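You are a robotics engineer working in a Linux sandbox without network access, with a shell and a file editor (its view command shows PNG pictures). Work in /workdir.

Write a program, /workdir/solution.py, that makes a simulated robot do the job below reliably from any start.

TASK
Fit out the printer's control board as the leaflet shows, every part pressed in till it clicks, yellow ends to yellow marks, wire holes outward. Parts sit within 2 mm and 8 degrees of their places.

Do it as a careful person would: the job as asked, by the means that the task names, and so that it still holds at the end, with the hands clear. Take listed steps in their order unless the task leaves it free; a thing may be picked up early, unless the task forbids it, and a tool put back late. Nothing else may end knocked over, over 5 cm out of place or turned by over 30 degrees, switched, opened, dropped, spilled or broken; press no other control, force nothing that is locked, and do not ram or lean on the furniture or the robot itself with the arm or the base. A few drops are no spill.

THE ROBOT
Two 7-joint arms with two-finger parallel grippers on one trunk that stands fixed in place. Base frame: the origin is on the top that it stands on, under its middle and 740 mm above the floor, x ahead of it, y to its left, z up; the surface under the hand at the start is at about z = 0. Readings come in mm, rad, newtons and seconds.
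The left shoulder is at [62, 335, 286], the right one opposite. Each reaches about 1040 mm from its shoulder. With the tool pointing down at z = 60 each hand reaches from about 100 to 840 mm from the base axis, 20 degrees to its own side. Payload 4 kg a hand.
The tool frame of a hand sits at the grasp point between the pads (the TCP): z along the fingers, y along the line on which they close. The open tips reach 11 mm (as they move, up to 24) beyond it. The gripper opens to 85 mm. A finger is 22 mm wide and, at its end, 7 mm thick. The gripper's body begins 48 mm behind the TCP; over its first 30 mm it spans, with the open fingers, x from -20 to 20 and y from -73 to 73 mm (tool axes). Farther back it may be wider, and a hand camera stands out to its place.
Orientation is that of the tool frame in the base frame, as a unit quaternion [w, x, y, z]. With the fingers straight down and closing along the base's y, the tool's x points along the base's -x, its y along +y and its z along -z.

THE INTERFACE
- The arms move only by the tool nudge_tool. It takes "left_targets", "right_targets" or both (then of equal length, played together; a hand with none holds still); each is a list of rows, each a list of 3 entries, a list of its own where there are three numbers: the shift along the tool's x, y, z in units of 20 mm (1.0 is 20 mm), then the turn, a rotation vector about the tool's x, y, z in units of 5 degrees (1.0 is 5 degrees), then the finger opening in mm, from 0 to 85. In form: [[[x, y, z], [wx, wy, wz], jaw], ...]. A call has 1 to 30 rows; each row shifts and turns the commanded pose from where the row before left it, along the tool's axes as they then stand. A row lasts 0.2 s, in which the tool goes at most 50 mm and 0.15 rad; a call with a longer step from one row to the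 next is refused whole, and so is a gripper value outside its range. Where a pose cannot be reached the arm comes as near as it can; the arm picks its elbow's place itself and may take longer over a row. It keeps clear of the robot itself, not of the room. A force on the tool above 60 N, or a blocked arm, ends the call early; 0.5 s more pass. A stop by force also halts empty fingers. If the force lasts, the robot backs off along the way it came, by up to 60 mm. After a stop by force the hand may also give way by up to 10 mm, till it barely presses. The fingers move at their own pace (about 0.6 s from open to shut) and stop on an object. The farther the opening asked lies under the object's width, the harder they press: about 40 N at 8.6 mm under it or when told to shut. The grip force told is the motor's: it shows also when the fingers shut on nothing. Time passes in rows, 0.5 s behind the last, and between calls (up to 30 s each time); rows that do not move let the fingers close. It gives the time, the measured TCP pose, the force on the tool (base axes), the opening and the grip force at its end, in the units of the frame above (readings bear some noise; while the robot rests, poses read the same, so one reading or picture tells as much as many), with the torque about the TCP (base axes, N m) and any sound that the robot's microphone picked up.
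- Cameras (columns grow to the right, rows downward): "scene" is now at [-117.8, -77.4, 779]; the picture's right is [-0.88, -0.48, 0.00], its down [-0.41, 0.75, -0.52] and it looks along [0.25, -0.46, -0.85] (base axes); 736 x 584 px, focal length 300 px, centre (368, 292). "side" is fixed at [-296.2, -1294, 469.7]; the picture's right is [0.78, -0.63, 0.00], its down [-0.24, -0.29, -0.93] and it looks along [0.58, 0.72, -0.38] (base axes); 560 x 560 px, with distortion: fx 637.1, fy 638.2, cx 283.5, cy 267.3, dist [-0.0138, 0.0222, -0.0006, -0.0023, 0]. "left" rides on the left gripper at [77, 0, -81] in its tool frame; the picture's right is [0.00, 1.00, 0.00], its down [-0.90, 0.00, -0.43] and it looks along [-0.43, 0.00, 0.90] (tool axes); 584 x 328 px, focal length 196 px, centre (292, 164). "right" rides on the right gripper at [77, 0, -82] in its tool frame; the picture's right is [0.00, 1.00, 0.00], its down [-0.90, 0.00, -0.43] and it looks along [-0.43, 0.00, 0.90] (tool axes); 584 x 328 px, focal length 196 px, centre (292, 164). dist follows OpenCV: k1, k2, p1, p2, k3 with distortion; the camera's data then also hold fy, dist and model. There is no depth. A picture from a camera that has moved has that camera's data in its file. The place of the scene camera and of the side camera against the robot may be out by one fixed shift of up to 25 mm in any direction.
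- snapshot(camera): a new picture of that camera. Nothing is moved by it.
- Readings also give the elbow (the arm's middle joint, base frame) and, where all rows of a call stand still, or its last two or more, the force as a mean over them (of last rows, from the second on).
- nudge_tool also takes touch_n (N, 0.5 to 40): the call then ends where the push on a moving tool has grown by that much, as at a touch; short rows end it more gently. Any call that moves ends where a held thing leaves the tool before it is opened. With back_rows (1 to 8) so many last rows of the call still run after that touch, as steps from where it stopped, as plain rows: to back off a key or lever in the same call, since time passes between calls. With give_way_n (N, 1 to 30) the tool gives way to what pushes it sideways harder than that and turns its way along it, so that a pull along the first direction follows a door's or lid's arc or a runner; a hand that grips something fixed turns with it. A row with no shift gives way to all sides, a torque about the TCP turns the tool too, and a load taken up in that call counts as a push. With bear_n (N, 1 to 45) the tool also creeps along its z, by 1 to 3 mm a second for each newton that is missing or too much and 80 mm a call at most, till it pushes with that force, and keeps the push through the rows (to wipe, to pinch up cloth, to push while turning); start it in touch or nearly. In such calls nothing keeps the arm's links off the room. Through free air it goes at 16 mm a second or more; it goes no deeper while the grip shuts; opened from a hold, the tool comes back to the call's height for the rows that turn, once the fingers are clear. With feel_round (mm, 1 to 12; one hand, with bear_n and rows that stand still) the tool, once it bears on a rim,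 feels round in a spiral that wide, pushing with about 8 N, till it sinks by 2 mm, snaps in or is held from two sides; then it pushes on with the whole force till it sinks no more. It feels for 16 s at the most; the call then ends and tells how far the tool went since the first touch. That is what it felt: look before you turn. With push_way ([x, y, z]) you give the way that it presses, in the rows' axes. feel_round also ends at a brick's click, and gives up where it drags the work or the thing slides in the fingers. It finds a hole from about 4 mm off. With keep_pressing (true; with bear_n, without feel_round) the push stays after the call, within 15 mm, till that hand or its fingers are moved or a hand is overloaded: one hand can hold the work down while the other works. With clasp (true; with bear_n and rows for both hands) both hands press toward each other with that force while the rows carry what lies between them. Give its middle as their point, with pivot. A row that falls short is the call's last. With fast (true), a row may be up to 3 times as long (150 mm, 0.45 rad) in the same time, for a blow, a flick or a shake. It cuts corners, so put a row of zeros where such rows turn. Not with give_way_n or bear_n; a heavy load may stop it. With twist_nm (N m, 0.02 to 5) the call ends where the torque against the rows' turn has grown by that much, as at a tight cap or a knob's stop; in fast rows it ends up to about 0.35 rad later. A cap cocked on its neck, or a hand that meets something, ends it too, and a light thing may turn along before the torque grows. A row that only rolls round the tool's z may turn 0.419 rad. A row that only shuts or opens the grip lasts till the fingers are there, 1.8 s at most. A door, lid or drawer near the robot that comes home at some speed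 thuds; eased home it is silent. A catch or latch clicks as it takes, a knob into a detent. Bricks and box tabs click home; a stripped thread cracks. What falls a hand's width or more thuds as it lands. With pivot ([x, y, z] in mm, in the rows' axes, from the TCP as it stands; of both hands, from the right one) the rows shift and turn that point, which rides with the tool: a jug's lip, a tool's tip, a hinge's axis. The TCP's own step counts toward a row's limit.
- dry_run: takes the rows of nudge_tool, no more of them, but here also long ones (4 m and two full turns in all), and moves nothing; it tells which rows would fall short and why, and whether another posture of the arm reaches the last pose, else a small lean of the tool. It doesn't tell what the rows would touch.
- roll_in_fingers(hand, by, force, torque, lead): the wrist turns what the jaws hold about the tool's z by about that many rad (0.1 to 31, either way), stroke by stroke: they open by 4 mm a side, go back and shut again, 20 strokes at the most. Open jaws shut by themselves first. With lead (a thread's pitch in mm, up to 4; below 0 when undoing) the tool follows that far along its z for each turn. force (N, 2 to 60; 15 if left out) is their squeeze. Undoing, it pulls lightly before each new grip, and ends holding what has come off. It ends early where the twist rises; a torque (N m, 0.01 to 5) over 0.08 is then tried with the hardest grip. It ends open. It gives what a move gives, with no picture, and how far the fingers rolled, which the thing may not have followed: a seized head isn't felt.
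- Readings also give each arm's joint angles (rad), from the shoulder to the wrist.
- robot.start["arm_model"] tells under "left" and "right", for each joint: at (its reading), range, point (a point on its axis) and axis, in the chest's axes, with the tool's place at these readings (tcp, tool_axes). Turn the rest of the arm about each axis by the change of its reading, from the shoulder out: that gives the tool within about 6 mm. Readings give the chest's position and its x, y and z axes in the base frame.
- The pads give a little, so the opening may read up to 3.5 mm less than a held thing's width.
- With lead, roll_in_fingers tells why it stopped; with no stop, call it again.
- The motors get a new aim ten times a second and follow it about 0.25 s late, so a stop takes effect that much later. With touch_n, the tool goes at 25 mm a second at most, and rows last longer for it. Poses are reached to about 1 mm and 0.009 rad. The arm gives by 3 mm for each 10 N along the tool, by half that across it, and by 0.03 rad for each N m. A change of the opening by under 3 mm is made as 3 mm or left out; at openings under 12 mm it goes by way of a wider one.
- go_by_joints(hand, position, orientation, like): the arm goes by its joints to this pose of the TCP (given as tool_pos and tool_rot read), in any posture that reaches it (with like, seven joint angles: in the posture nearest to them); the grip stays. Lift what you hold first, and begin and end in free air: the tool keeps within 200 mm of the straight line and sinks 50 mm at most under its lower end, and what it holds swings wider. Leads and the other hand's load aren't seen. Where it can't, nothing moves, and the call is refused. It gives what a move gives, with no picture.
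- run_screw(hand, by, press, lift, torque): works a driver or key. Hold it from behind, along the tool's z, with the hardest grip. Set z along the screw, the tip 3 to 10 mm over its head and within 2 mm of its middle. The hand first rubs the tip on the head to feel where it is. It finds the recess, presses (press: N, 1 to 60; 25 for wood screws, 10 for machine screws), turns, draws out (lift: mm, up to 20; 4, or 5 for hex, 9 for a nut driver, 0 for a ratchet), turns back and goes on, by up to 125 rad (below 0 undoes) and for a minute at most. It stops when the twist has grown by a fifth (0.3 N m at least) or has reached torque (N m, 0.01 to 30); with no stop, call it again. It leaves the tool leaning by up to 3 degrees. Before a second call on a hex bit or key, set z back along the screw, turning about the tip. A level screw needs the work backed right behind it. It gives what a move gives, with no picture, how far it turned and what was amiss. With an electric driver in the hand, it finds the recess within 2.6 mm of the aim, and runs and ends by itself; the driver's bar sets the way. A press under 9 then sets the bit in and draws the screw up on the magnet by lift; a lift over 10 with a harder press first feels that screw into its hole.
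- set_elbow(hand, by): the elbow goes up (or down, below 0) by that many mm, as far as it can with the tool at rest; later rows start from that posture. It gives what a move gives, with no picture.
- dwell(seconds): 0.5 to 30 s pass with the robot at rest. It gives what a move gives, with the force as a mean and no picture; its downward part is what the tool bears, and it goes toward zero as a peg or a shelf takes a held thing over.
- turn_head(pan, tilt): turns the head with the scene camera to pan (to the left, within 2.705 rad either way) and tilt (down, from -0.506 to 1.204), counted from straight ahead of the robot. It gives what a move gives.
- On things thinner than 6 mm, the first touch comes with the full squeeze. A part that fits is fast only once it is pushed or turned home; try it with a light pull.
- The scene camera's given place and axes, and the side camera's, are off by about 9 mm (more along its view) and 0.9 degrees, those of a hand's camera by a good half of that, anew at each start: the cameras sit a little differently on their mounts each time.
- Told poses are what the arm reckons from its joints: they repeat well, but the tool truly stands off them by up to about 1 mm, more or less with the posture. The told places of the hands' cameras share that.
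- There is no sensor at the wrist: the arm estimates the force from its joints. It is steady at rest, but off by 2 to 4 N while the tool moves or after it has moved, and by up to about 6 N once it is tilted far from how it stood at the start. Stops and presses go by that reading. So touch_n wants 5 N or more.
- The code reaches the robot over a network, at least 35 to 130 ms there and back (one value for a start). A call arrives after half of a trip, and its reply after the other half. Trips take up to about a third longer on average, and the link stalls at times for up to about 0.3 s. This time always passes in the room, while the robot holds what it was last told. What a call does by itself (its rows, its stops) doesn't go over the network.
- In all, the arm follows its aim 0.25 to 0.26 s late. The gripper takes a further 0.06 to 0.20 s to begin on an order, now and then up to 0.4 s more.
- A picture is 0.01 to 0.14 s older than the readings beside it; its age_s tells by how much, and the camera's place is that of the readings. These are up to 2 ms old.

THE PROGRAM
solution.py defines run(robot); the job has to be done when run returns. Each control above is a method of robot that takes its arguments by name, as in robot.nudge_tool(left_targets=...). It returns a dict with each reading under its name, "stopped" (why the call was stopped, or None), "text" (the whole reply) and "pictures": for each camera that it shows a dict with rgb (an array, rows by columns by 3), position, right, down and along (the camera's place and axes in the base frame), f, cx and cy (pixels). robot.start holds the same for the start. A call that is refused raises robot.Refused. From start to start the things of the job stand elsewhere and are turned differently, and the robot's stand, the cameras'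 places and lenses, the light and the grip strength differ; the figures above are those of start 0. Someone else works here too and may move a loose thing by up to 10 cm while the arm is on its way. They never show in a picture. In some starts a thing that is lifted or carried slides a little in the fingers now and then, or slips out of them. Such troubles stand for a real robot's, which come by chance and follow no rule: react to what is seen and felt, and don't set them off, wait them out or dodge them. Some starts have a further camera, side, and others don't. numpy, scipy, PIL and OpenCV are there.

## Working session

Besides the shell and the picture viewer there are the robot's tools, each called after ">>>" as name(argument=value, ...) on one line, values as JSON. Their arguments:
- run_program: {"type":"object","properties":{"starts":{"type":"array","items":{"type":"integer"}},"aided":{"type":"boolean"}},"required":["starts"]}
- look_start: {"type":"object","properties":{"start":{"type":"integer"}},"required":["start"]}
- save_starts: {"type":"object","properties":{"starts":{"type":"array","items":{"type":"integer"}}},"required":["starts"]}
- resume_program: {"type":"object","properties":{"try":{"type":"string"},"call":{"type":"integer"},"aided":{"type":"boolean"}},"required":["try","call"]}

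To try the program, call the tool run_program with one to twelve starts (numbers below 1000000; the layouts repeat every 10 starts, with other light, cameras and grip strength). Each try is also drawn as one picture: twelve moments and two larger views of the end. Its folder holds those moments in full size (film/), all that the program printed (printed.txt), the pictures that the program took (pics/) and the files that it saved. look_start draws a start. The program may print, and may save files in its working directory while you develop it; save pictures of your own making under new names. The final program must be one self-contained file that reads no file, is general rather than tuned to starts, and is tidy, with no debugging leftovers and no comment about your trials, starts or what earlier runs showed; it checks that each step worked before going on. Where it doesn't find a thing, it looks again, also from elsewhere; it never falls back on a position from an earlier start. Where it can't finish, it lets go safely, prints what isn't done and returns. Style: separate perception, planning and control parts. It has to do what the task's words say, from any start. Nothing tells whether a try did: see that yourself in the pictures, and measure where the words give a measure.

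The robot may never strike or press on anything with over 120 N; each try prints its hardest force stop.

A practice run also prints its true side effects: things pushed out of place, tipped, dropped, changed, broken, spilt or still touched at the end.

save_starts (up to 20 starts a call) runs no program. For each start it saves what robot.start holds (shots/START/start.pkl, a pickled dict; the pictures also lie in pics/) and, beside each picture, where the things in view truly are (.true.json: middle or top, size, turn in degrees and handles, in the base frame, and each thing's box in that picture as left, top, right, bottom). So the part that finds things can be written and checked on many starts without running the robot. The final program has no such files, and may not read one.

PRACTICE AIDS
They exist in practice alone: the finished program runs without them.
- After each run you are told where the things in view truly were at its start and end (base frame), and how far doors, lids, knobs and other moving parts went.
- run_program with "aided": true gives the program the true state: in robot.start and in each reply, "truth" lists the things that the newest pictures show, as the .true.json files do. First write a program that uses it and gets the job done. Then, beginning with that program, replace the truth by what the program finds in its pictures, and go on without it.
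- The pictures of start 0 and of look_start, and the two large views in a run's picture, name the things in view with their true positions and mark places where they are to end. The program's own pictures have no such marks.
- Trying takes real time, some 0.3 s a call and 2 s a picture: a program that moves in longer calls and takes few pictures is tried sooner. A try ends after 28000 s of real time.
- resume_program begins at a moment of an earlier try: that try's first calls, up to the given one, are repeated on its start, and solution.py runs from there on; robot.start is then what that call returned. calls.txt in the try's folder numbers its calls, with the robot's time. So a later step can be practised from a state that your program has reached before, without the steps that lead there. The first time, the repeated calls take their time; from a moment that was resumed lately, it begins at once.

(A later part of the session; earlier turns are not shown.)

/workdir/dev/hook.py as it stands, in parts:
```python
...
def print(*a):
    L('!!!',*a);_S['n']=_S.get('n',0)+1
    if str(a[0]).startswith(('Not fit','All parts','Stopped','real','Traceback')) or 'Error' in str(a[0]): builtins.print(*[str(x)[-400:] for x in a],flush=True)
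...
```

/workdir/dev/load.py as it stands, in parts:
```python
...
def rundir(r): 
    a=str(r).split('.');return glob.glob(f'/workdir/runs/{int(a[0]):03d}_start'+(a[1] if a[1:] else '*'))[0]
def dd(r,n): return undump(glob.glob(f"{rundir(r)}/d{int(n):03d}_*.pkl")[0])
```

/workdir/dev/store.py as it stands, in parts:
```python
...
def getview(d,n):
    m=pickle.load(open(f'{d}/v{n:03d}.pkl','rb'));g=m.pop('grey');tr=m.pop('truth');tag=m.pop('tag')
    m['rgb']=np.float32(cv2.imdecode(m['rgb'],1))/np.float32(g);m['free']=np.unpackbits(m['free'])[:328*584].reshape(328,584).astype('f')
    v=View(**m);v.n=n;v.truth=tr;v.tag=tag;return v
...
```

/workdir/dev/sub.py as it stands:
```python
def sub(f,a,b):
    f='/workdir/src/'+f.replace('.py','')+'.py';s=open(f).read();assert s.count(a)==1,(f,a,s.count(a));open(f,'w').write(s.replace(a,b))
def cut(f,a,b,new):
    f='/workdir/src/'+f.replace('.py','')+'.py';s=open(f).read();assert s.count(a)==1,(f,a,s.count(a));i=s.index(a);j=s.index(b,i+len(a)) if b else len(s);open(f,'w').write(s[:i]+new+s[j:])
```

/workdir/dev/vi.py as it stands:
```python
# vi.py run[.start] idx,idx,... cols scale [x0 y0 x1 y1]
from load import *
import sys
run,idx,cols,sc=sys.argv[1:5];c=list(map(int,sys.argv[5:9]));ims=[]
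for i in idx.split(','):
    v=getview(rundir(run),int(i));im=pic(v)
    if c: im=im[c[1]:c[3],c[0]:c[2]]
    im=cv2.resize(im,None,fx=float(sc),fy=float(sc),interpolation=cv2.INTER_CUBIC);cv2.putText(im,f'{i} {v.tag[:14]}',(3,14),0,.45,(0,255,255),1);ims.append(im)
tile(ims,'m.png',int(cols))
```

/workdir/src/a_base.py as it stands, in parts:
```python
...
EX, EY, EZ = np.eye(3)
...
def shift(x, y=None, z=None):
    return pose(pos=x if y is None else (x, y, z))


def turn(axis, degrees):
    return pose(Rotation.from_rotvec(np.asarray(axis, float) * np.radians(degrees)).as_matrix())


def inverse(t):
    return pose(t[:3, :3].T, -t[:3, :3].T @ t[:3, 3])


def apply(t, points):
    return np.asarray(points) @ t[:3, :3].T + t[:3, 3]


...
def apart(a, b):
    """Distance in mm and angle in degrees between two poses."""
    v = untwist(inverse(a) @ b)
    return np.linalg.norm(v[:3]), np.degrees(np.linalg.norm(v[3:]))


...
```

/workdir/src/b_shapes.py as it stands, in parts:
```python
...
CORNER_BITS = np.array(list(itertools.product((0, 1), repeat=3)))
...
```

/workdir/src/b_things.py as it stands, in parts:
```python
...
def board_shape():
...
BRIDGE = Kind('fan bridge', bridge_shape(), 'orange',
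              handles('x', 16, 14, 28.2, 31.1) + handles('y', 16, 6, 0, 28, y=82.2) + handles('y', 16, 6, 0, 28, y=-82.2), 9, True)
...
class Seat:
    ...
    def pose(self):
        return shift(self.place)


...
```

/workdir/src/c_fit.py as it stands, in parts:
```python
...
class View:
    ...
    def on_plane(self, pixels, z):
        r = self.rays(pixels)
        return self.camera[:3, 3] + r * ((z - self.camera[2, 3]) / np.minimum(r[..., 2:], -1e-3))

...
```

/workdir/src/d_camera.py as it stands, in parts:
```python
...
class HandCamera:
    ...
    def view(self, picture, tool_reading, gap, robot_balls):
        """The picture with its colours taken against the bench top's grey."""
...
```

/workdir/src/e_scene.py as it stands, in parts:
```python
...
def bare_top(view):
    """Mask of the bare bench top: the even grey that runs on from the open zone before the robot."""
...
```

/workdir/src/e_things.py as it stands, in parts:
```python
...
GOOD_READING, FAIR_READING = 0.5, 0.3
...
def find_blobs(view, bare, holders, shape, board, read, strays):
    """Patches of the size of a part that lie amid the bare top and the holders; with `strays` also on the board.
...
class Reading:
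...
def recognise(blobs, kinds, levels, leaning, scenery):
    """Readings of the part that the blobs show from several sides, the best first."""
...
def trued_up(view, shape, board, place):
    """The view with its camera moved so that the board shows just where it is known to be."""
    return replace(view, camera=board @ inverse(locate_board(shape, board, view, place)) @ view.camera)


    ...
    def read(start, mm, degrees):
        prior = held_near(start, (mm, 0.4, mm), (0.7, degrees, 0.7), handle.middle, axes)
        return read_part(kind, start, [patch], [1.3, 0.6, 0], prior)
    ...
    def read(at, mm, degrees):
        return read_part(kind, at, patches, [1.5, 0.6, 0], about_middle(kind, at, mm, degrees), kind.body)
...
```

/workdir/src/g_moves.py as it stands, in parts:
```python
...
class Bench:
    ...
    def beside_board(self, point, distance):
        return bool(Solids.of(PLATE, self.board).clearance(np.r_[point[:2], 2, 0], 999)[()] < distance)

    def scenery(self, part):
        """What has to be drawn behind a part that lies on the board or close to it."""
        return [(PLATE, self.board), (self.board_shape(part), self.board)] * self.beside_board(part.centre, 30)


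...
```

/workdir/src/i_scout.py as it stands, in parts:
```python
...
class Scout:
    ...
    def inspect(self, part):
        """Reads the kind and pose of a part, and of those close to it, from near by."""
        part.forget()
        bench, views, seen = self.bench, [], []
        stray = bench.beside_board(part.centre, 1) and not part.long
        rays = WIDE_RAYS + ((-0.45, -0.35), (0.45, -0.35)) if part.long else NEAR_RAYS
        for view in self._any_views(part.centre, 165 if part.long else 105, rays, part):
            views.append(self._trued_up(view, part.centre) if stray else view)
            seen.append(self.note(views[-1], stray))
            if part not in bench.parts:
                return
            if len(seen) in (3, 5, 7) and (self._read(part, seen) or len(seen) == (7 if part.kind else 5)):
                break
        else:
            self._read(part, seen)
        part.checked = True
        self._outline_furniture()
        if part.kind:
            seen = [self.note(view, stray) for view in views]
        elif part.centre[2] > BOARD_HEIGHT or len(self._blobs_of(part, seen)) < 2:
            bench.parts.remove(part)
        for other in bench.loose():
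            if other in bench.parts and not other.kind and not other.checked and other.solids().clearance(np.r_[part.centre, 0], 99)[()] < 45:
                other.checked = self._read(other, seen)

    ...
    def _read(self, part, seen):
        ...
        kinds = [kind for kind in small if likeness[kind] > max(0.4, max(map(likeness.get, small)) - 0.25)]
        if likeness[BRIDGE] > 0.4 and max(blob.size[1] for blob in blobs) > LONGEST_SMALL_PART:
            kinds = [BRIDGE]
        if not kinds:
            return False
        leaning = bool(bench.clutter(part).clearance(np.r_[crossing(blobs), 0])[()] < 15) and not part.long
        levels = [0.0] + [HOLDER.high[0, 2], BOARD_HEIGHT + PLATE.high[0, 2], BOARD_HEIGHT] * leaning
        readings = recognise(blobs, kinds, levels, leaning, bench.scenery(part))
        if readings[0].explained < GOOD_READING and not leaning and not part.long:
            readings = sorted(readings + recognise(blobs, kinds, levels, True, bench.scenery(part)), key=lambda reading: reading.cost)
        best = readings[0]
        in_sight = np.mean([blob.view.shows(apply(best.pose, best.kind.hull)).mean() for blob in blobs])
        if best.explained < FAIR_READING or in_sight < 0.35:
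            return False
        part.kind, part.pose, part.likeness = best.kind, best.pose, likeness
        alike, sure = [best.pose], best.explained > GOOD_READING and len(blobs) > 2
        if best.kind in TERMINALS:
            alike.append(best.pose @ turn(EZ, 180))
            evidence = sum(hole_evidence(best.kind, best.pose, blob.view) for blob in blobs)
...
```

```bash
cd /workdir && W=170 dev/lg 31.30 1 300 | sed -n '/MOVE/,$p' | grep -v "_g<swing" | grep "MOVE\|CONF\|HAND\|REC\|PRESS\|final\|grip"; echo; W=170 dev/lg 28.49 1440 1640 | grep -v "_g<swing" | grep -v "^ view"
```

```text
 MOVE d005_plan RADIO radio module [380.3 -475.6 7.9] right h2 tilt 4>4 cost 12.8 [4. 4.] [380. -524.] 3.9s pad [-0.2 -0. 21.3]
 CONF d006_conf 16 [0.1 -0.2 0.] 0.4deg expl 0.93 TRUE radio module d[-0.4 -0.2 0.1] yaw60.0 tilt180
 CONF d007_conf 17 [-0.2 -0.4 -0.] 0.1deg expl 0.82 TRUE radio module d[-0.2 0.3 0.1] yaw60.0 tilt180
 #60 1373 nu3 r [380.3 -475.5 29.4] F [-1.1 -0.3 1.1] g 26.0 grip<_take
 HAND d008_hand 18 [-0.8 -0.1 -0.2 -0. 0.3 -0.] expl 0.91 0.2s TRUE radio module d[2.1 -0.6 0.5] yaw-15.0 tilt180
 CONF d009_conf 19 [0.2 -0.2 0.] 0.2deg expl 0.90 TRUE radio module d[0.8 -0.8 -0.1] yaw-15.0 tilt180
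 MOVE d010_plan RADIO radio module [381.2 -524.2 8.1] right h3 tilt 48>65 cost 9.5 [2.2 2.4] [42.3 -547.] 1.1s pad [1. 0. 24.9]
 CONF d011_conf 20 [0.1 -0.3 0.] 0.5deg expl 0.74 TRUE radio module d[0.7 -0.4 -0.1] yaw-15.0 tilt180
 CONF d012_conf 21 [-1.1 0.5 0.] 2.6deg expl 0.27 TRUE radio module d[1.7 -1. -0.1] yaw-15.0 tilt180
 #79 1403 nu3 r [376.7 -542.1 25.5] F [-1.3 -0.3 0.5] g 24.4 grip<_take
 HAND d013_hand 22 [1.4 0.1 1.5 -0.1 0.4 -0.1] expl 0.84 0.2s TRUE radio module d[2.5 -1.6 -0.6] yaw61.0 tilt66
 CONF d014_conf 23 [0.6 -0.2 0.] 0.4deg expl 0.74 TRUE radio module d[-1. 0. -0.7] yaw60.0 tilt64
 MOVE d015_plan RADIO radio module [46. -550. 11.7] right h1 tilt 59>8 cost 2.2 [4. 4.] SEAT 0.1s pad [2.6 0. 24.5]
 CONF d016_conf 24 [-0.8 0.2 0.] 0.8deg expl 0.45 TRUE radio module d[-0.2 -0.2 -0.7] yaw60.0 tilt64
 CONF d017_conf 25 [-0.2 0.1 0.] 0.0deg expl 0.51 TRUE radio module d[0. -0.3 -0.7] yaw60.0 tilt64
 #97 1436 nu3 r [67.3 -563.3 26.3] F [-0.7 -0.4 1.3] g 16.0 grip<_take
 HAND d018_hand 26 [-0.1 -0.2 0.4 0.2 -1.2 -0.2] expl 0.79 0.1s TRUE radio module d[-0.8 -0.4 -0.1] yaw-90.0 tilt3
 PRESS [0.6 -0.2 -4.1] 0.2deg None None
 PRESS [-0.2 0.3 -5.] 0.7deg snap None
 final [0.6 0. -2.8 -0.3 -0.3 0.4] open 6.0

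 BOARD 204 [-0. 0.6 -0.1 -0. -0.1 0.1] 0.3s
 BOARD 205 [0.2 -0.1 0.1 -0.1 -0.1 -0.] 0.1s
 SEAT d148_seat narrow t [204, 205] expl 0.80 [(0.3, 1.0, 0.98), (0.9, 1.0, 1.0), (0.1, 179.8, 1.07)] 0.2s TRUE narrow terminal block d[-0. 0.2 0.3] yaw-90.0 tilt0
 HOLES 204 0.24
 HOLES 205 1.0
 BOARD 204 [-0. 0.7 0. -0. -0.2 0.1] 0.3s
 BOARD 205 [0.3 -0.1 0.1 -0. -0.1 -0.1] 0.1s
 SEAT d149_seat narrow t [204, 205] expl 0.80 [(0.8, 3.2, 1.0), (1.5, 1.7, 1.05), (0.2, 179.8, 1.05)] 0.2s TRUE narrow terminal block d[0.1 0.2 0.3] yaw-89.0 tilt0
 HOLES 204 0.13
 HOLES 205 1.0
 BOARD 204 [-0.1 0.6 0.1 -0.1 -0.2 0.1] 0.4s
 BOARD 205 [0.4 -0.1 0. -0.1 -0.1 -0.1] 0.1s
 SEAT d150_seat wide ter [204, 205] expl 0.85 [(0.5, 3.0, 1.02), (1.1, 2.6, 1.06), (0.1, 179.7, 1.06)] 0.2s TRUE wide terminal block d[0.3 0.2 0.3] yaw-89.0 tilt0
 HOLES 204 0.33
 HOLES 205 1.0
 BOARD 204 [-0.1 0.6 0.2 -0.1 -0.2 0.1] 0.2s
 BOARD 205 [0.3 -0.2 0.1 -0.1 -0. -0.1] 0.1s
 SEAT d151_seat wide ter [204, 205] expl 0.86 [(0.3, 1.1, 1.01), (1.7, 1.2, 1.14), (0.0, 179.6, 1.05)] 0.2s TRUE wide terminal block d[0.4 0.2 0.3] yaw-90.0 tilt0
 HOLES 204 0.28
 HOLES 205 0.98
 REC d152_rec [206, 207, 208] [370.8 -546.2 15.6] up [1. 0. -0.] [('fan brid', 0.76, 49554), ('fan brid', 0.26, 68826), ('fan brid', 0.07, 86518)] 6.2s TRUE fan bridge d[
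 MOVE d153_plan FANS fan bridge [370.8 -546.2 15.6] right h2 tilt 34>56 cost 7.9 [4. 2.2] [380. -44.] 2.0s pad [9.8 0. 32.1]
 #1110 2190 nu2 r [337.2 -662.5 117.9] F [0.6 0.3 -2.6] g 23.6 _reach
 #1114 2202 nu1 r [374.9 -630.9 76.7] F [1.7 0.5 -1.9] g 23.6 _reach
 CONF d154_conf 209 [0.7 0.1 -0.1] 0.4deg expl 0.75 TRUE fan bridge d[-0.5 -0.8 0.5] yaw-72.0 tilt90
 #1116 2205 nu7 r [393.5 -625.2 47.7] F [2.4 -0.1 -1.1] g 23.6 t11 feel_along<_get_round
 CONF d155_conf 210 [0.3 0.2 -0.] 0.0deg expl 0.73 TRUE fan bridge d[-0.8 -1.1 0.5] yaw-72.0 tilt90
 #1118 2207 nu3 r [393.1 -625.3 47.7] F [2.2 0. -0.9] g 12.1 grip<_take
 #1119 2208 nu5 r [393.3 -625.3 92.1] F [1.5 0.2 -3.7] g 12.1 _lift<_take
 #1121 2217 nu30 r [336.3 -197.4 76.8] F [0.6 -1.6 -1.9] g 12.1 _carry<_c
 #1122 2221 nu12 r [347.5 37.9 49.4] F [1.9 -0.9 -1.8] g 12.1 _carry<_c
 CARRY True 666mm 167deg 2.1s [1.6, 0.9, 0.1, 2.1, 1.6, 0.9, -3.0]
 HAND d156_hand 211 [0.4 0.1 -0. 0.2 0.8 -0.1] expl 0.86 0.8s TRUE fan bridge d[-0.5 0.5 1.] yaw90.0 tilt1
 #1124 2225 nu9 r [348. 37.8 24.3] F [3.2 0.8 -2.7] g 12.1 t10 feel_along<_lower
 #1126 2228 nu5 r [321.6 37.3 46.8] F [2.6 0. -2.3] g 24.5 draw_back<_release
 CONF d157_conf 212 [-2. -0.4 -0.] 0.6deg expl 0.57 TRUE fan bridge d[-7.3 1. 0.5] yaw94.0 tilt0
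 MOVE d158_plan FANS fan bridge [378.3 -45. 19.5] right h0 tilt 8>8 cost 1.0 [4. 4.] SEAT 0.3s pad [0.2 0. 20.8]
 #1129 2231 nu2 r [320.9 37.3 116.] F [2.3 0.8 -2.7] g 44.5 _reach
 #1132 2237 nu1 r [378.7 -37.2 85.] F [-0.9 -0.4 -0.8] g 44.5 _reach
 CONF d159_conf 213 [-4.5 0.7 0.] 2.4deg expl 0.72 TRUE fan bridge d[-2.8 0.3 0.5] yaw94.0 tilt0
!!! FANS: the fan bridge no longer lies as it was seen
 REC d160_rec [214, 215, 216] [370. -44. 19.2] up [-0. -0. 1.] [('fan brid', 0.85, 125371), ('fan brid', 0.2, 196512), ('fan brid', 0.04, 201919)] 6.1s TRUE fan bridge d[
 MOVE d161_plan FANS fan bridge [370. -44. 19.2] right h0 tilt 8>8 cost 1.0 [4. 4.] SEAT 0.3s pad [-0.2 -0. 20.8]
 #1148 2274 nu1 r [389.7 49.1 110.9] F [-0.3 -1.7 0.2] g 44.5 _reach
 #1151 2290 nu1 r [371.8 -50.8 86.] F [0.2 -1.6 -1.3] g 44.5 _reach
 CONF d162_conf 217 [-0.2 0.3 -0.] 0.3deg expl 0.86 TRUE fan bridge d[1.2 -0.4 0.8] yaw94.0 tilt0
 #1153 2292 nu7 r [370.5 -46.6 49.9] F [0.7 -0.7 -0.9] g 44.5 t11 feel_along<_get_round
 CONF d163_conf 218 [0.2 -0.1 -0.] 0.1deg expl 0.73 TRUE fan bridge d[1. -0.3 0.8] yaw94.0 tilt0
 #1155 2294 nu3 r [370.7 -46.6 50.3] F [0.7 -0.2 -1.7] g 32.0 grip<_take
 #1156 2296 nu5 r [370.6 -45.7 95.5] F [-0.2 -2.1 -1.8] g 32.0 _lift<_take
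 #1158 2302 nu28 r [338.8 -196.8 117.2] F [0.1 0.3 -1.4] g 22.3 STOP: the held thing left the tool; the commanded pose is now the measured one {'stopped in row 17 (right 
 #1159 2303 nu3 r [338.9 -196.8 117.2] F [-0.4 -0.1 -1.4] g 0.0 grip<_carry
!!! FANS: the right hand lost its part
 REC d164_rec [222, 220, 221] [332.5 -165.7 19.4] up [-0. -0. 1.] [('fan brid', 0.31, 85170), ('fan brid', 0.23, 88348), ('fan brid', 0.26, 107316)] 7.4s TRUE fan bridge 
 REC d165_rec [222, 220, 221] [333. -166.9 20.4] up [-0.3 0. 1.] [('fan brid', 0.28, 85307), ('fan brid', 0.24, 85349), ('fan brid', 0.04, 93689)] 30.1s TRUE fan bridge d
 REC d166_rec [222, 220, 221] [333. -166.9 20.4] up [-0.3 0. 1.] [('fan brid', 0.28, 85307), ('fan brid', 0.24, 85349), ('fan brid', 0.04, 93689)] 28.7s TRUE fan bridge d
 MOVE d167_plan FANS fan bridge [332.5 -165.7 19.4] right h0 tilt 8>8 cost 1.0 [3.8 4.] SEAT 0.3s pad [0.2 0. 20.8]
 #1183 2410 nu1 r [339.4 -163.6 86.] F [0. 0. -0.8] g 44.8 _reach
 CONF d168_conf 227 [4.2 1.8 -0.] 1.9deg expl 0.42 TRUE fan bridge d[-3.7 -5.2 19.6] yaw-166.0 tilt40
!!! FANS: the fan bridge no longer lies as it was seen
 REC d169_rec [228, 229, 230] [332.8 -169.1 27.8] up [-0.4 0.1 0.9] [('fan brid', 0.47, 190065), ('fan brid', 0.37, 206846), ('fan brid', -0.0, 228198)] 5.8s TRUE fan bri
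 REC d170_rec [228, 229, 230] [334.8 -167.7 23.1] up [-0.2 0. 1.] [('fan brid', 0.46, 143375), ('fan brid', 0.36, 145543), ('fan brid', 0.07, 163317)] 31.8s TRUE fan brid
 REC d171_rec [228, 229, 230] [334.8 -167.7 23.1] up [-0.2 0. 1.] [('fan brid', 0.46, 143375), ('fan brid', 0.36, 145543), ('fan brid', 0.07, 163317)] 32.0s TRUE fan brid
 MOVE d172_plan FANS fan bridge [334.8 -167.7 23.1] right h0 tilt 14>0 cost 5.3 [4. 4.] [380. -428.] 1.0s pad [-0.2 -0. 22.]
 #1205 2503 nu2 r [378.5 -243.9 119.2] F [0.5 -1. -1.4] g 44.8 _reach
 #1208 2515 nu1 r [334.3 -151.6 89.1] F [-0.1 -0.1 -1.5] g 44.8 _reach
 CONF d173_conf 235 [-1.9 -1.5 -0.] 1.0deg expl 0.54 TRUE fan bridge d[0.1 0.2 16.] yaw-166.0 tilt40
 #1210 2518 nu7 r [332.5 -161.5 54.5] F [0.1 1.4 -0.3] g 44.8 t11 feel_along<_get_round
 CONF d174_conf 236 [-0.6 -0.6 -0.] 0.3deg expl 0.56 TRUE fan bridge d[0.7 0.8 16.] yaw-166.0 tilt40
 #1212 2520 nu3 r [332.6 -161.2 54.7] F [-0.8 0.4 -0.4] g 44.8 t10 _take
 #1213 2522 nu3 r [332.3 -161.7 54.5] F [-0.2 0.8 -0.5] g 30.1 grip<_take
 WAYUP [3.5 3.5 1.5] 0.1s
 #1214 2523 nu1 r [335.3 -158.6 56.] F [0.6 -2.8 -0.4] g 30.1 _lift<_take
 #1215 2525 nu5 r [335.2 -159.2 101.5] F [-0.1 -0.5 -1.6] g 30.1 _lift<_take
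 #1217 2532 nu24 r [379.4 -426.2 77.2] F [-0.2 -1. -2.1] g 30.1 _carry<_c
 CARRY True 273mm 76deg 1.8s [-0.4, 0.5, -0.1, 2.2, 0.1, 0.5, 1.8]
 HAND d175_hand 237 [0.4 1.4 -0.5 -6. 2.7 0.1] expl 0.32 1.1s TRUE fan bridge d[4.4 0.3 15.9] yaw-90.0 tilt26
 #1219 2536 nu9 r [380.2 -426.8 51.4] F [0.9 -0.4 -1.1] g 30.1 t10 feel_along<_lower
 #1221 2540 nu5 r [379.8 -427.7 87.7] F [0.5 -0.1 -2.] g 44.5 draw_back<_release
 REC d176_rec [238, 239, 240] [385.5 -426.5 19.2] up [-0. 0. 1.] [('fan brid', 0.84, 28158), ('fan brid', 0.29, 65363), ('fan brid', 0.02, 75045)] 4.9s TRUE fan bridge d[
 MOVE d177_plan FANS fan bridge [385.5 -426.5 19.2] right h0 tilt 8>8 cost 1.0 [4. 4.] SEAT 0.3s pad [-0.2 0. 20.8]
 #1232 2559 nu5 r [385.9 -420. 84.8] F [-0.2 -1. -1.] g 44.8 _reach
 CONF d178_conf 241 [0.2 -0.1 -0.] 0.2deg expl 0.86 TRUE fan bridge d[0.3 -0.4 0.8] yaw-89.0 tilt0
 #1234 2562 nu7 r [385.6 -423.9 50.4] F [0.1 -0.5 -0.9] g 44.8 t11 feel_along<_get_round
 CONF d179_conf 242 [-0.1 -0. -0.] 0.0deg expl 0.71 TRUE fan bridge d[0.4 -0.4 0.8] yaw-89.0 tilt0
 #1236 2564 nu3 r [385.6 -423.5 50.5] F [-0.5 0.7 0.5] g 32.0 grip<_take
 #1237 2565 nu5 r [385.8 -423.4 95.6] F [-0.8 0.5 -2.5] g 32.0 _lift<_take
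 #1239 2568 nu5 r [355.1 -307.5 101.5] F [0.2 -2. -1.2] g 32.0 _carry<_c
 CARRY True 120mm 6deg 0.6s [-0.1, 0.4, -0.3, 2.3, 0.2, 0.6, 1.2]
 HAND d180_hand 243 [-0.2 0. 0.3 -0.2 -0.1 -0.3] expl 0.69 0.8s TRUE fan bridge d[-0.2 0.1 0.7] yaw-90.0 tilt6
 #1242 2571 nu5 r [280.3 -177.3 109.5] F [0.8 0.4 -1.5] g 32.0 _carry<_c
 CARRY True 150mm 6deg 0.5s [0.5, 0.3, -0.3, 2.3, 0.3, 0.7, 0.6]
 BOARD 244 [-0.3 -0.2 -0.3 -0.1 -0.1 0.1] 0.5s
 #1244 2573 nu4 r [280.7 -177.4 92.2] F [0. -0.7 -1.1] g 32.0 t11 feel_along<_aim
```

```bash
cd /workdir && sed -n '/^def resting/,/^def confirm/p' src/e_things.py | head -190
```

```text
def resting(kind, at, levels, degrees=9):
    """The pose laid flat on one of the levels, if it nearly rests there."""
    rest = max(kind.rests, key=lambda r: r[2, :3] @ at[2, :3])
    if rest[2, :3] @ at[2, :3] < np.cos(np.radians(degrees)):
        return None
    flat = pose(Rotation.align_vectors([EZ], [at[:3, :3] @ rest[2, :3]])[0].as_matrix() @ at[:3, :3])
    middle, flat = apply(at, kind.middle), kind.set_down(flat)
    height = middle[2] - apply(flat, kind.middle)[2]
    level = min(levels, key=lambda z: abs(z - height))
    return shift(middle[0], middle[1], level) @ flat if abs(level - height) < 3.5 else None


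def small_guesses(blobs, kinds, leaning):
    """A box round the part that the blobs show, (kind, pose) that it may have there, and by how much those may be out."""
    centre, widest = crossing(blobs), max(blobs, key=lambda blob: (blob.whole, -blob.size[1]))
    half = np.array([1, 1, 0.8]) * max(19, widest.size[1] / 2 + 4)
    guesses = []
    for kind in kinds:
        poses = [turn(EZ, yaw) @ rest for rest in kind.rests
                 for yaw in range(0, 180 if kind.reversible and abs(rest[2, 2]) > 0.9 else 360, 15)]
        if leaning:
            poses += [kind.set_down(pose(rot)) for rot in Rotation.random(700, random_state=1).as_matrix()]
        guesses += [(kind, shift(*centre[:2], leaning * max(0, centre[2] - apply(at, kind.middle)[2])) @ at) for at in poses]
    outline = apply(shift(centre) @ pose(widest.pose[:3, :3]), half * (2 * CORNER_BITS - 1))
    return outline, guesses, 4.5 + max(0, widest.size[1] - 30) / 2


def bridge_guesses(blobs):
    """The same for the bridge, of which the views may show only one end."""
    frame, half = max(blobs, key=lambda blob: blob.size[1]).pose @ shift(0, 0, 7), BRIDGE.shape.outline[-1, 1]
    points = apply(inverse(frame), np.vstack([blob.view.on_plane(blob.pixels, frame[2, 3]) for blob in blobs]))
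    first, last = np.sort(np.percentile(points[:, 1], (0.5, 99.5)) + (half, -half))
    frame = frame @ shift(np.median(points[:, 0]), (first + last) / 2, 0)
    slack = (last - first) / 2
    rests = [turn(EZ, -np.degrees(np.arctan2(-rest[0, 1], rest[1, 1]))) @ rest for rest in BRIDGE.rests if abs(rest[2, 1]) < 0.2]
    guesses = [(BRIDGE, frame @ shift(0, along, -frame[2, 3]) @ turn(EZ, yaw + half_turn) @ rest)
               for along in np.linspace(-slack, slack, int(slack / 8) + 2) for yaw in (-10, -5, 0, 5, 10)
               for rest in rests for half_turn in (0, 180)[:1 + (rest[2, 0] > 0.9)] if rest[2, 0] > -0.9]
    return apply(frame, (48, half + slack + 12, 22) * (2 * CORNER_BITS - 1)), guesses, 18


def look_alikes(kind, at, levels, leaning):
    """The other poses in which the part's body would fill about the same box."""
    centre, size = kind.body.outline.mean(0), np.ptp(kind.body.outline, axis=0)
    poses = [at]
    for rot in Rotation.create_group('O').as_matrix():
        other = at @ shift(centre) @ pose(rot) @ shift(-centre)
        other = other if leaning else resting(kind, other, levels, 16)
        if other is not None and np.abs(np.abs(rot) @ size - size).max() < 5 and not any(same_pose(kind, other, p, 9) for p in poses):
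            poses.append(other)
    return poses[1:]


def recognise(blobs, kinds, levels, leaning, scenery):
    """Readings of the part that the blobs show from several sides, the best first."""
    outline, guesses, reach = bridge_guesses(blobs) if kinds == [BRIDGE] else small_guesses(blobs, kinds, leaning)
    patches = [Patch(blob.view, outline, scenery) for blob in blobs]
    steps = np.linspace(-reach, reach, 7 if reach < 7 else 11)
    offsets = np.array([(x, y, 0) for x in steps for y in steps])
    rough = []
    for kind, at in guesses:
        scores = sum(patch.scores(kind.shape, at, offsets) for patch in patches[:3])
        rough.append((scores.max(), kind, shift(offsets[scores.argmax()]) @ at))
    readings, tried = [], []
    for _, kind, at in sorted(rough, key=lambda guess: -guess[0]):
        if not any(kind is other and same_pose(kind, at, start, 8, 24) for other, start in tried):
            tried.append((kind, at))
            readings.append(read_part(kind, at, patches, [1.8, 0.9], about_middle(kind, at, (6, 6, 4), 12)))
            if len(tried) == (4 if kind is BRIDGE else 7 + 5 * leaning):
                break
    best = min(readings, key=lambda reading: reading.cost)
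    for at in look_alikes(best.kind, best.pose, levels, leaning):
        readings.append(read_part(best.kind, at, patches, [1.5, 0.9], about_middle(best.kind, at, 3, 6)))
    final = []
    for reading in sorted(readings, key=lambda r: r.cost):
        if len(final) < 3 and not any(r.kind is reading.kind and same_pose(r.kind, r.pose, reading.pose) for r in final):
            final.append(polish(reading, patches, levels, leaning))
    return sorted(final, key=lambda reading: reading.cost)


def polish(reading, patches, levels, leaning):
    """The reading fitted finely: flat on a level if that suits the pictures about as well."""
    kind = reading.kind
    free = read_part(kind, reading.pose, patches, [0.5, 0], about_middle(kind, reading.pose, 4, 8))
    flat = resting(kind, free.pose, levels)
    if flat is not None:
        flat = read_part(kind, flat, patches, [0.5, 0], about_middle(kind, flat, (4, 4, 0.3), (0.2, 0.2, 8)))
        if not leaning or flat.cost < 1.12 * free.cost:
            return flat
    return replace(free, cost=free.cost * (1.03 if leaning else 1.2))


def hole_evidence(kind, at, view):
    """Up to 1 where a view shows a terminal block's wire holes, or its plain back, as the pose has them; down to -1 if not."""
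    sight = unit(apply(inverse(at), view.camera[:3, 3]) - kind.middle)
    if abs(sight[0]) < 0.25:
        return 0.0
    at = fit_pose(kind.shape, at, [view], [1.2, 0.5], about_middle(kind, at, 1.5, 1.5))[0]
    points = np.array([[(np.sign(sight[0]) * 6.8, box.y + dy, z) for box in kind.shape.boxes if box.material == 'hole'
                        for dy in (-0.7, 0, 0.7) for z in zs] for zs in ((4.3, 5.3, 6.3), (10.3, 11, 11.7))])
    points = apply(at, points)
    if not view.shows(points.reshape(-1, 3)).all():
        return 0.0
    holes, plain = cv2.remap(view.rgb.max(-1), view.project(points).astype(np.float32), None, cv2.INTER_LINEAR).mean(1)
    weight = np.clip((abs(sight[0]) - 0.2) / 0.4, 0, 1) * np.clip(plain / 0.3 - 0.5, 0, 1)
    return float(np.sign(sight[0]) * np.clip((holes / plain - 0.8) / 0.14, -1, 1) * weight)


def confirm(kind, at, view, scenery):
```

```bash
cd /workdir && python3 dev/vi.py 28.49 228,229,230,222 2 1.1
```

```text
(no output)
```

View /workdir/pics/m.png

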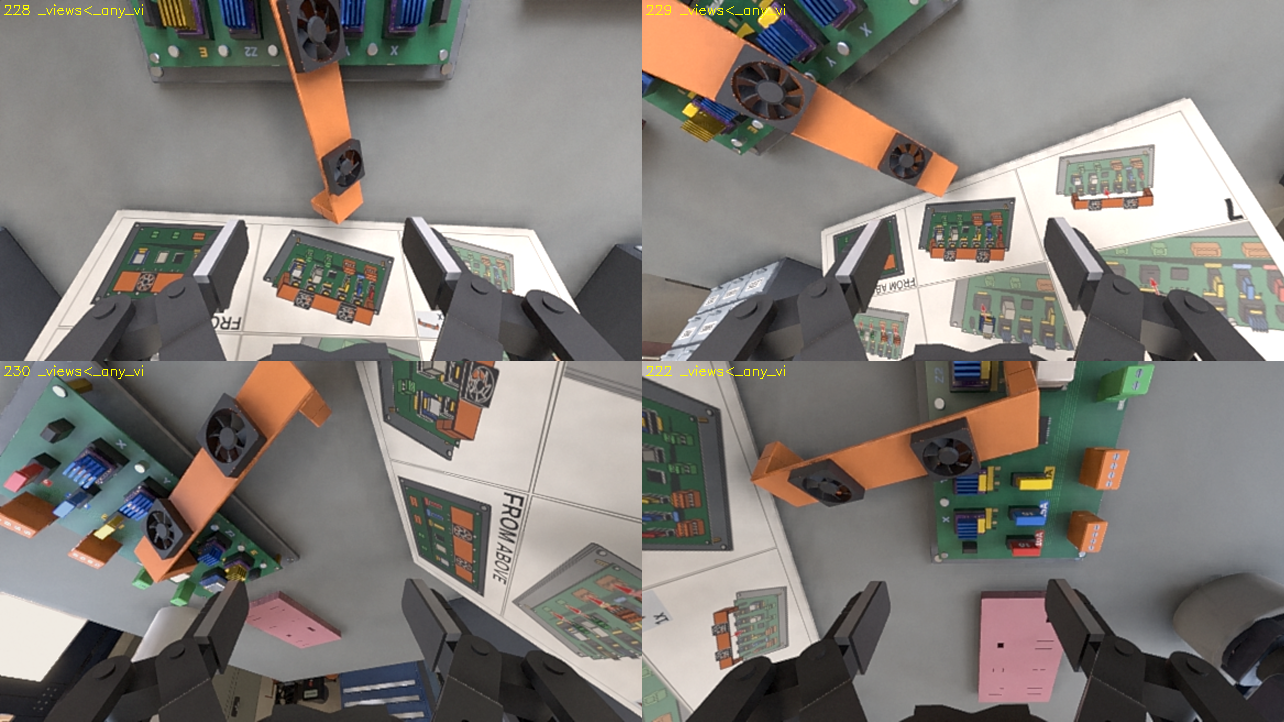

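```bash
cd /workdir && sed -n '/^class Blob/,/^def resting/p' src/e_things.py | head -120; grep -n "def rays\|def on_plane\|def project" -A4 src/c_fit.py src/d_camera.py | head -30
```

```text
class Blob:
    """A coloured patch in a view: its pixels, the box round it on the bench and its share of each hue."""
    view: View
    pixels: np.ndarray
    pose: np.ndarray
    size: np.ndarray
    hues: np.ndarray
    whole: bool

    @property
    def distance(self):
        """From the camera; a blob that is cut off counts as a far one."""
        return np.linalg.norm((self.view.camera - self.pose)[:3, 3]) + 500 * (not self.whole)

    def share_in(self, mask):
        return mask[self.pixels[:, 1], self.pixels[:, 0]].mean()

    def likeness(self, kind):
        """From 0 to 1."""
        if (kind is BRIDGE) != (self.size[1] > LONGEST_SMALL_PART) and (self.whole or kind is not BRIDGE):
            return 0.0
        return max(np.sqrt(self.hues * usual / 100).sum() for usual in USUAL_HUES[kind])


def hue_classes(view, bare):
    """For each pixel its hue; -1 for grey and for the holders' pink."""
    soft = smooth(view.rgb, 0.6)
    angle = cv2.cvtColor(soft, cv2.COLOR_RGB2HSV)[..., 0]
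    hue = np.digitize(angle, HUE_LIMITS) % 6
    hue[(angle > 312) & (angle < 354) & (soft[..., 0] < 2.5 * soft[..., 1])] = -1
    top = fill_in(soft, bare + np.float32(1e-4), 10).mean(-1)
    white = soft.min(-1) > 1.3 * np.maximum(top, 0.75)
    return np.where(colourfulness(soft) > 0.27, hue, np.where(white, WHITE, -1))


def foreign_hues(view, hue, shape, board):
    """Mask of the pixels whose hue nothing has that belongs to the board there."""
    ids, table = draw(view, np.r_[0, 0, view.rgb.shape[1::-1]], [(PLATE, board), (shape, board)])
    materials, margin = table[ids, 2], int(2 * view.f / np.linalg.norm((view.camera - board)[:3, 3]) + 1.5)
    foreign = np.zeros(hue.shape, bool)
    for own, names in HUE_MATERIALS.items():
        foreign |= (hue == own) & ~grown(np.isin(materials, [MATERIAL[name] for name in names.split()]), margin)
    return opened(foreign, 3)


def paper(view, white):
    """Mask of the white areas that are too large for a part."""
    labels, _ = ndimage.label(opened(white, 3))
    large = [label for label in np.flatnonzero(np.bincount(labels.ravel()) > 60)[1:]
             if np.ptp(view.on_plane(np.argwhere(labels == label)[:, ::-1], 9), axis=0).max() > 55]
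    return ndimage.binary_propagation(np.isin(labels, large), mask=white)


def find_blobs(view, bare, holders, shape, board, read, strays):
    """Patches of the size of a part that lie amid the bare top and the holders; with `strays` also on the board.

    `read` masks the parts that are known already, so that one which touches them shows by itself.
    """
    hue = hue_classes(view, bare)
    hue[paper(view, (hue == WHITE) & (view.free > 0) & ~cover(view, [apply(board, shape.outline)], 3))] = -1
    on_holder = cover(view, [apply(at, HOLDER.outline) for at in holders], 3)
    on_board = cover(view, apply(board, np.vstack([shape.corners, PLATE.corners[1:]])), 3)
    hue[on_holder & (hue == RED) & (view.rgb[..., 0] < np.maximum(2.5 * view.rgb[..., 1], 0.7))] = -1
    hue[grown(on_board, 3) & (hue == GREEN) & (view.rgb[..., 1] - view.rgb[..., 2] < 0.4)] = -1
    usable = (view.free > 0) & ~read & (~on_board | (strays and foreign_hues(view, hue, shape, board)))
    coloured = opened((hue >= 0) & usable, 2)
    fans = grown(opened(hue == ORANGE, 4), int(17 * view.f / view.camera[2, 3])) & (view.rgb.max(-1) < 0.5) & usable
    ground = bare | on_holder | on_board | cover(view, apply(board, PLATE.corners))
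    cut = grown(np.pad(view.free[1:-1, 1:-1], 1) == 0, 1)
    count, labels, stats, _ = cv2.connectedComponentsWithStats(grown(coloured | fans, 1).astype(np.uint8))
    blobs, view = [], replace(view, free=view.free * ~read)
    for label in range(1, count):
        x, y, w, h, _ = stats[label]
        window = np.array([max(x - 12, 0), max(y - 12, 0), x + w + 12, y + h + 12])
        patch = crop(labels, window) == label
        pixels = np.argwhere(patch & crop(coloured, window))[:, ::-1] + window[:2]
        ring = grown(patch, 10) & ~grown(patch, 4) & (crop(view.free, window) > 0)
        if len(pixels) < 12:
            continue
        z = 9 + (BOARD_HEIGHT + 3) * (on_board[pixels[:, 1], pixels[:, 0]].mean() > 0.6)
        (x, y), size, angle = cv2.minAreaRect(view.on_plane(pixels, z)[:, :2].astype(np.float32))
        hues = np.bincount(hue[pixels[:, 1], pixels[:, 0]], minlength=7) / len(pixels)
        longest, open_share = 260 if hues[ORANGE] > 0.7 else LONGEST_SMALL_PART, 0.55 if hues[WHITE] > 0.7 else 0.1
        if min(size) > 3.5 and 9 < max(size) < longest and crop(ground, window)[ring].sum() > open_share * ring.sum():
            blobs.append(Blob(view, pixels, shift(x, y, z) @ turn(EZ, angle + 90 * (size[0] > size[1])), np.sort(size), hues,
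                              not cut[pixels[:, 1], pixels[:, 0]].any()))
    return blobs


def crossing(blobs):
    """Where the lines of sight to the blobs meet, kept near the bench top."""
    matrix, vector = np.diag([1e-4, 1e-4, 0.03]), np.diag([1e-4, 1e-4, 0.03]) @ blobs[0].pose[:3, 3]
    for blob in blobs:
        eye = blob.view.camera[:3, 3]
        way = unit(blob.pose[:3, 3] - eye)
        across = (np.eye(3) - np.outer(way, way)) * (1 if blob.whole else 0.05)
        matrix, vector = matrix + across, vector + across @ eye
    return np.linalg.solve(matrix, vector)


class Patch:
    """A window of a view round a part, with how much better each material suits a pixel than what lies behind.

    The scenery is a list of (shape, pose); where it stands in front of the part, pixels are left out.
    The core is a list of convex outlines that the part is expected to fill.
    """

    def __init__(self, view, outline, scenery=(), core=()):
        view = with_ground(view, outline, core)
        self.view, self.window, self.scenery = view, view.window(outline, 5), scenery
        image, free = crop(view.rgb, self.window), crop(view.free, self.window)
        if scenery:
            behind = Comparison(view, self.window, scenery, true_colours=True)
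            depth = apply(inverse(view.camera), outline.mean(0))[2]
            free[grown(behind.nearness(len(scenery) - 1) > 1 / (depth - 13), 1)] = 0
            ground = behind.drawn
        else:
            ground = fill_in(image, crop(view.ground, self.window) * free + np.float32(1e-6), 3)

        def misfit(expected):
src/c_fit.py:22:    def project(self, points):
src/c_fit.py-23-        p = apply(inverse(self.camera), points)
src/c_fit.py-24-        return self.centre + self.f * p[..., :2] / np.maximum(p[..., 2:], 1.0)
src/c_fit.py-25-
src/c_fit.py-26-    def shows(self, points):
--
src/c_fit.py:33:    def rays(self, pixels):
src/c_fit.py-34-        p = (np.asarray(pixels, float) - self.centre) / self.f
src/c_fit.py-35-        return np.concatenate([p, np.ones_like(p[..., :1])], -1) @ self.camera[:3, :3].T
src/c_fit.py-36-
src/c_fit.py:37:    def on_plane(self, pixels, z):
src/c_fit.py-38-        r = self.rays(pixels)
src/c_fit.py-39-        return self.camera[:3, 3] + r * ((z - self.camera[2, 3]) / np.minimum(r[..., 2:], -1e-3))
src/c_fit.py-40-
src/c_fit.py-41-    def window(self, points, margin):
--
src/c_fit.py:162:    def rays(self):
src/c_fit.py-163-        h, w = self.ids.shape
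src/c_fit.py-164-        return np.meshgrid((np.arange(w) + self.window[0] - self.view.centre[0]) / self.view.f,
src/c_fit.py-165-                           (np.arange(h) + self.window[1] - self.view.centre[1]) / self.view.f)
src/c_fit.py-166-
```

```bash
cd /workdir && cat > /tmp/e.py <<'EOF'
exec(open('/workdir/dev/sub.py').read())
cut('e_things','def bridge_guesses(blobs):','def look_alikes','''def long_axis(blobs):
    """A frame whose y runs along a long part that may slope, from the planes in which the views show it."""
    frame = max(blobs, key=lambda blob: blob.size[1]).pose
    rows, values = [0.05 * np.eye(4)], [0.05 * np.array([0, 20, 0, 20])]
    for blob in blobs:
        camera = inverse(frame) @ blob.view.camera
        rays = blob.view.rays(blob.pixels) @ frame[:3, :3]
        normal = np.linalg.svd(rays / np.linalg.norm(rays, axis=1)[:, None], full_matrices=False)[2][2] * min(blob.size[1] / 120, 1)
        rows.append(np.kron(np.eye(2), normal[::2]))
        values.append(normal @ camera[:3, 3] - normal[1] * np.array([-50, 50]))
    x0, z0, x1, z1 = np.linalg.lstsq(np.vstack(rows), np.concatenate(values), rcond=None)[0]
    slope = Rotation.align_vectors([(x1 - x0, 100, z1 - z0)], [EY])[0].as_matrix()
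    return frame @ pose(slope, ((x0 + x1) / 2, 0, (z0 + z1) / 2))


def bridge_guesses(blobs, leaning):
    """The same for the bridge, of which the views may show only one end."""
    frame = long_axis(blobs) if leaning else max(blobs, key=lambda blob: blob.size[1]).pose @ shift(0, 0, 7)
    points, half = [], BRIDGE.shape.outline[-1, 1]
    for blob in blobs:
        points.append(replace(blob.view, camera=inverse(frame) @ blob.view.camera).on_plane(blob.pixels, 0))
    first, last = np.sort(np.percentile(np.vstack(points)[:, 1], (0.5, 99.5)) + (half, -half))
    frame, slack = frame @ shift(np.median(np.vstack(points)[:, 0]), (first + last) / 2, 0), (last - first) / 2
    if leaning:
        poses = [shift(0, 0, z) @ turn(EY, roll) @ shift(0, 0, -25) for roll in range(0, 360, 20) for z in (-8, 0, 8)]
    else:
        rests = [turn(EZ, -np.degrees(np.arctan2(-rest[0, 1], rest[1, 1]))) @ rest for rest in BRIDGE.rests if abs(rest[2, 1]) < 0.2]
        poses = [shift(0, 0, -frame[2, 3]) @ turn(EZ, yaw + half_turn) @ rest for yaw in (-10, -5, 0, 5, 10)
                 for rest in rests for half_turn in (0, 180)[:1 + (rest[2, 0] > 0.9)] if rest[2, 0] > -0.9]
    guesses = [(BRIDGE, frame @ shift(0, along, 0) @ at) for along in np.linspace(-slack, slack, int(slack / 8) + 2) for at in poses]
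    return apply(frame, (48, half + slack + 12, 22 + 12 * leaning) * (2 * CORNER_BITS - 1)), guesses, 18


''')
sub('e_things','bridge_guesses(blobs) if kinds','bridge_guesses(blobs, leaning) if kinds')
sub('i_scout','''        if readings[0].explained < GOOD_READING and not leaning and not part.long:
            readings = sorted(readings + recognise(blobs, kinds, levels, True, bench.scenery(part)), key=lambda reading: reading.cost)
''','''        if readings[0].explained < (0.6 if part.long else GOOD_READING) and not leaning:
            others = recognise(blobs, kinds, levels, True, bench.scenery(part))
            readings = (max(readings, others, key=lambda found: found[0].explained) if part.long
                        else sorted(readings + others, key=lambda reading: reading.cost))
''')
sub('i_scout','stray = bench.beside_board(part.centre, 1) and not part.long','stray = bench.beside_board(part.centre, 60 if part.long else 1)')
sub('g_moves','self.beside_board(part.centre, 30)','self.beside_board(part.centre, 100 if part.long else 30)')
EOF
python3 /tmp/e.py; grep -n "GOOD_READING\b.*=" src/e_things.py | head -2; cat dev/t_insp.py | head -30
cat > dev/t_br.py <<'EOF'
from load import *
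bench,motions,costs,part,seat,m=dd('28.49',172)
for idx in ((228,229,230),(220,221,222)):
  for strays in (False,True):
    V=[getview(rundir('28.49'),i) for i in idx];blobs=[]
    for v in V:
        t=time.time();w=trued_up(v,bench.board_shape(),bench.board,apply(inverse(bench.board),part.centre)*(1,1,0))
        print('   true',np.round(apart(v.camera,w.camera),2),end='');v=w
        B=find_blobs(v,bare_top(v),bench.holders,bench.board_shape(),bench.board,np.zeros(v.rgb.shape[:2],bool),strays)
        blobs+=[max(B,key=lambda b:b.size[1])]
    print(idx,strays,[(b.size.round(),b.whole) for b in blobs]);f=long_axis(blobs);print('  axis',f[:3,3],f[:3,1])
    for lean in (False,True):
        t=time.time();R=recognise(blobs,[BRIDGE],[0.],lean,bench.scenery(part))
        print('  ',lean,[(apply(r.pose,BRIDGE.middle).round(1),r.pose[2,:3].round(2),round(float(r.explained),2),round(r.cost)) for r in R[:2]],f'{time.time()-t:.1f}s')
print([t for t in V[0].truth if 'bridge' in t['name']] if hasattr(V[0],'truth') else '')
EOF
dev/py dev/t_br.py
```

```text
19:GOOD_READING, FAIR_READING = 0.5, 0.3
# t_insp.py 19.22 x,y views : replays inspect offline
import sys
from t_blob import *
d=rundir(sys.argv[1]);at=np.array(eval(sys.argv[2]));V=eval(sys.argv[3]);bench,top=setup(d);S=Fake(bench,top);seen=set()
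for f in sorted(glob.glob(d+'/v*.pkl'))[14:V[0]]: loose=state(bench,pickle.load(open(f,'rb'))['truth'],seen)
print([l for l in loose if np.linalg.norm(l[1][:2]-at)<130])
def gv(i):
    v=getview(d,i);v.free=clear_of_gripper(v,3);col=lambda y:[(62,y,z,47) for z in range(0,150,21)]+[(62,y,z,58) for z in (185,235,286)]
    hide_balls(v,np.vstack([col(335),col(-335),HEAD_POST]).astype(float));return v
S.note(gv(V[0]))
def near(): print('  parts',[(p.name[:8],p.centre.round(),p.size.round(),p.checked,max(p.likeness,key=p.likeness.get).name[:7]) for p in bench.loose() if np.linalg.norm(p.centre[:2]-at)<130])
S._outline_furniture=lambda:None
S._any_views=lambda *a:(gv(i) for i in V)
_r=recognise
import load
def rec(*a):
    R=_r(*a);print([(r.kind.name[:7],apply(r.pose,r.kind.middle).round(1),r.pose[2,:3].round(1),round(float(r.explained),2),round(r.cost)) for r in R]);return R
load.__dict__['recognise']=rec
for k in range(2):
    near();c=[p for p in bench.loose() if not p.checked and np.linalg.norm(p.centre[:2]-at)<110]
    if c: p=min(c,key=lambda p:np.linalg.norm(p.centre[:2]-at));S.inspect(p);print(p in bench.parts,p.name,p.centre,p.sure)
near()
ims=[]
for i in V:
    v=gv(i);B=S.note(v);im=np.ascontiguousarray(pic(v));im[(B[0].view if B else v).free==0]//=2;im=cv2.resize(im,None,fx=1.5,fy=1.5,interpolation=cv2.INTER_CUBIC)
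    for b in B: cv2.polylines(im,[(cv2.convexHull(b.pixels.astype(np.int32))*1.5).astype(np.int32)],True,(255,0,255),1)
    ims.append(im)
tile(ims,os.environ.get('OUT','m.png'),2)
   true [0.48 0.2 ]   true [0.44 0.01]   true [1.12 0.05](228, 229, 230) False [(array([ 50., 139.]), True), (array([ 61., 148.]), True), (array([ 47., 178.]), True)]
  axis [ 468.4  -353.88 -220.15] [-0.09  0.67  0.74]
   False [(array([ 336.8, -239.3,   12.2]), array([0.99, 0.1 , 0.14]), -0.15, 101278), (array([ 340.8, -252.7,   10.5]), array([1.  , 0.08, 0.04]), -0.28, 103151)] 19.1s
   True [(array([ 404.8, -196.5,  -48.5]), array([ 0.54,  0.8 , -0.26]), 0.29, 73866), (array([ 422. , -202.2,  -51.7]), array([-0.08,  0.81,  0.59]), 0.15, 76056)] 356.2s
   true [0.48 0.2 ]   true [0.44 0.01]   true [1.12 0.05](228, 229, 230) True [(array([ 50., 181.]), False), (array([ 62., 155.]), True), (array([ 47., 178.]), True)]
  axis [ 354.11 -155.52   49.  ] [-0.94 -0.16  0.32]
   False [(array([ 337.4, -167.5,   21.3]), array([-0.35, -0.  ,  0.94]), 0.45, 114920), (array([ 342.2, -166. ,   20.9]), array([ 0.19, -0.21, -0.96]), 0.09, 136320)] 22.2s
   True [(array([ 372.9, -149.9,   37.6]), array([ 0.69,  0.37, -0.62]), 0.06, 196759), (array([ 364. , -151. ,   41.2]), array([ 0.74,  0.36, -0.57]), 0.03, 197492)] 43.0s
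   true [0.96 0.11]   true [1.92 0.36]   true [0.38 0.12](220, 221, 222) False [(array([ 52., 122.]), False), (array([ 48., 129.]), False), (array([ 49., 142.]), True)]
  axis [ 381.08 -156.35   35.34] [-0.93 -0.12  0.36]
   False [(array([ 333.5, -167. ,   20.8]), array([-0.32,  0.01,  0.95]), 0.31, 84316), (array([ 404.3, -152.3,   17.5]), array([-0.32,  0.17,  0.93]), 0.21, 86740)] 23.8s
   True [(array([ 337.5, -168.2,   31.7]), array([-0.46,  0.25,  0.86]), 0.39, 97220), (array([ 402.3, -153.3,   12.6]), array([-0.22,  0.39,  0.89]), 0.32, 102557)] 33.9s
   true [0.96 0.11]   true [1.92 0.36]   true [0.38 0.12](220, 221, 222) True [(array([ 5., 38.]), True), (array([ 49., 188.]), False), (array([ 56., 227.]), False)]
  axis [ 341.41 -172.68   21.24] [-0.96 -0.22  0.15]
   False [(array([ 331.9, -162.2,   15.9]), array([1.  , 0.  , 0.01]), 0.1, 87780), (array([ 332.9, -168.2,   23.8]), array([-0.39,  0.05,  0.92]), 0.39, 88735)] 30.4s
   True [(array([ 333.1, -169.3,   37. ]), array([-0.63,  0.17,  0.76]), 0.74, 65626), (array([ 333.2, -168.6,   30.4]), array([-0.31,  0.16,  0.94]), 0.44, 79123)] 39.5s
[{'name': 'fan bridge', 'centre': [333.0, -169.0, 39.0], 'size': [176.0, 32.0, 39.0], 'yaw': -166.0, 'tilt': 40, 'foot_top_z': [0.0, 78.0]}]/workdir/src/c_fit.py:101: RuntimeWarning: invalid value encountered in cast
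  cv2.fillConvexPoly(ids, np.rint(polygon).astype(np.int32), len(table), cv2.LINE_8, 4)
```

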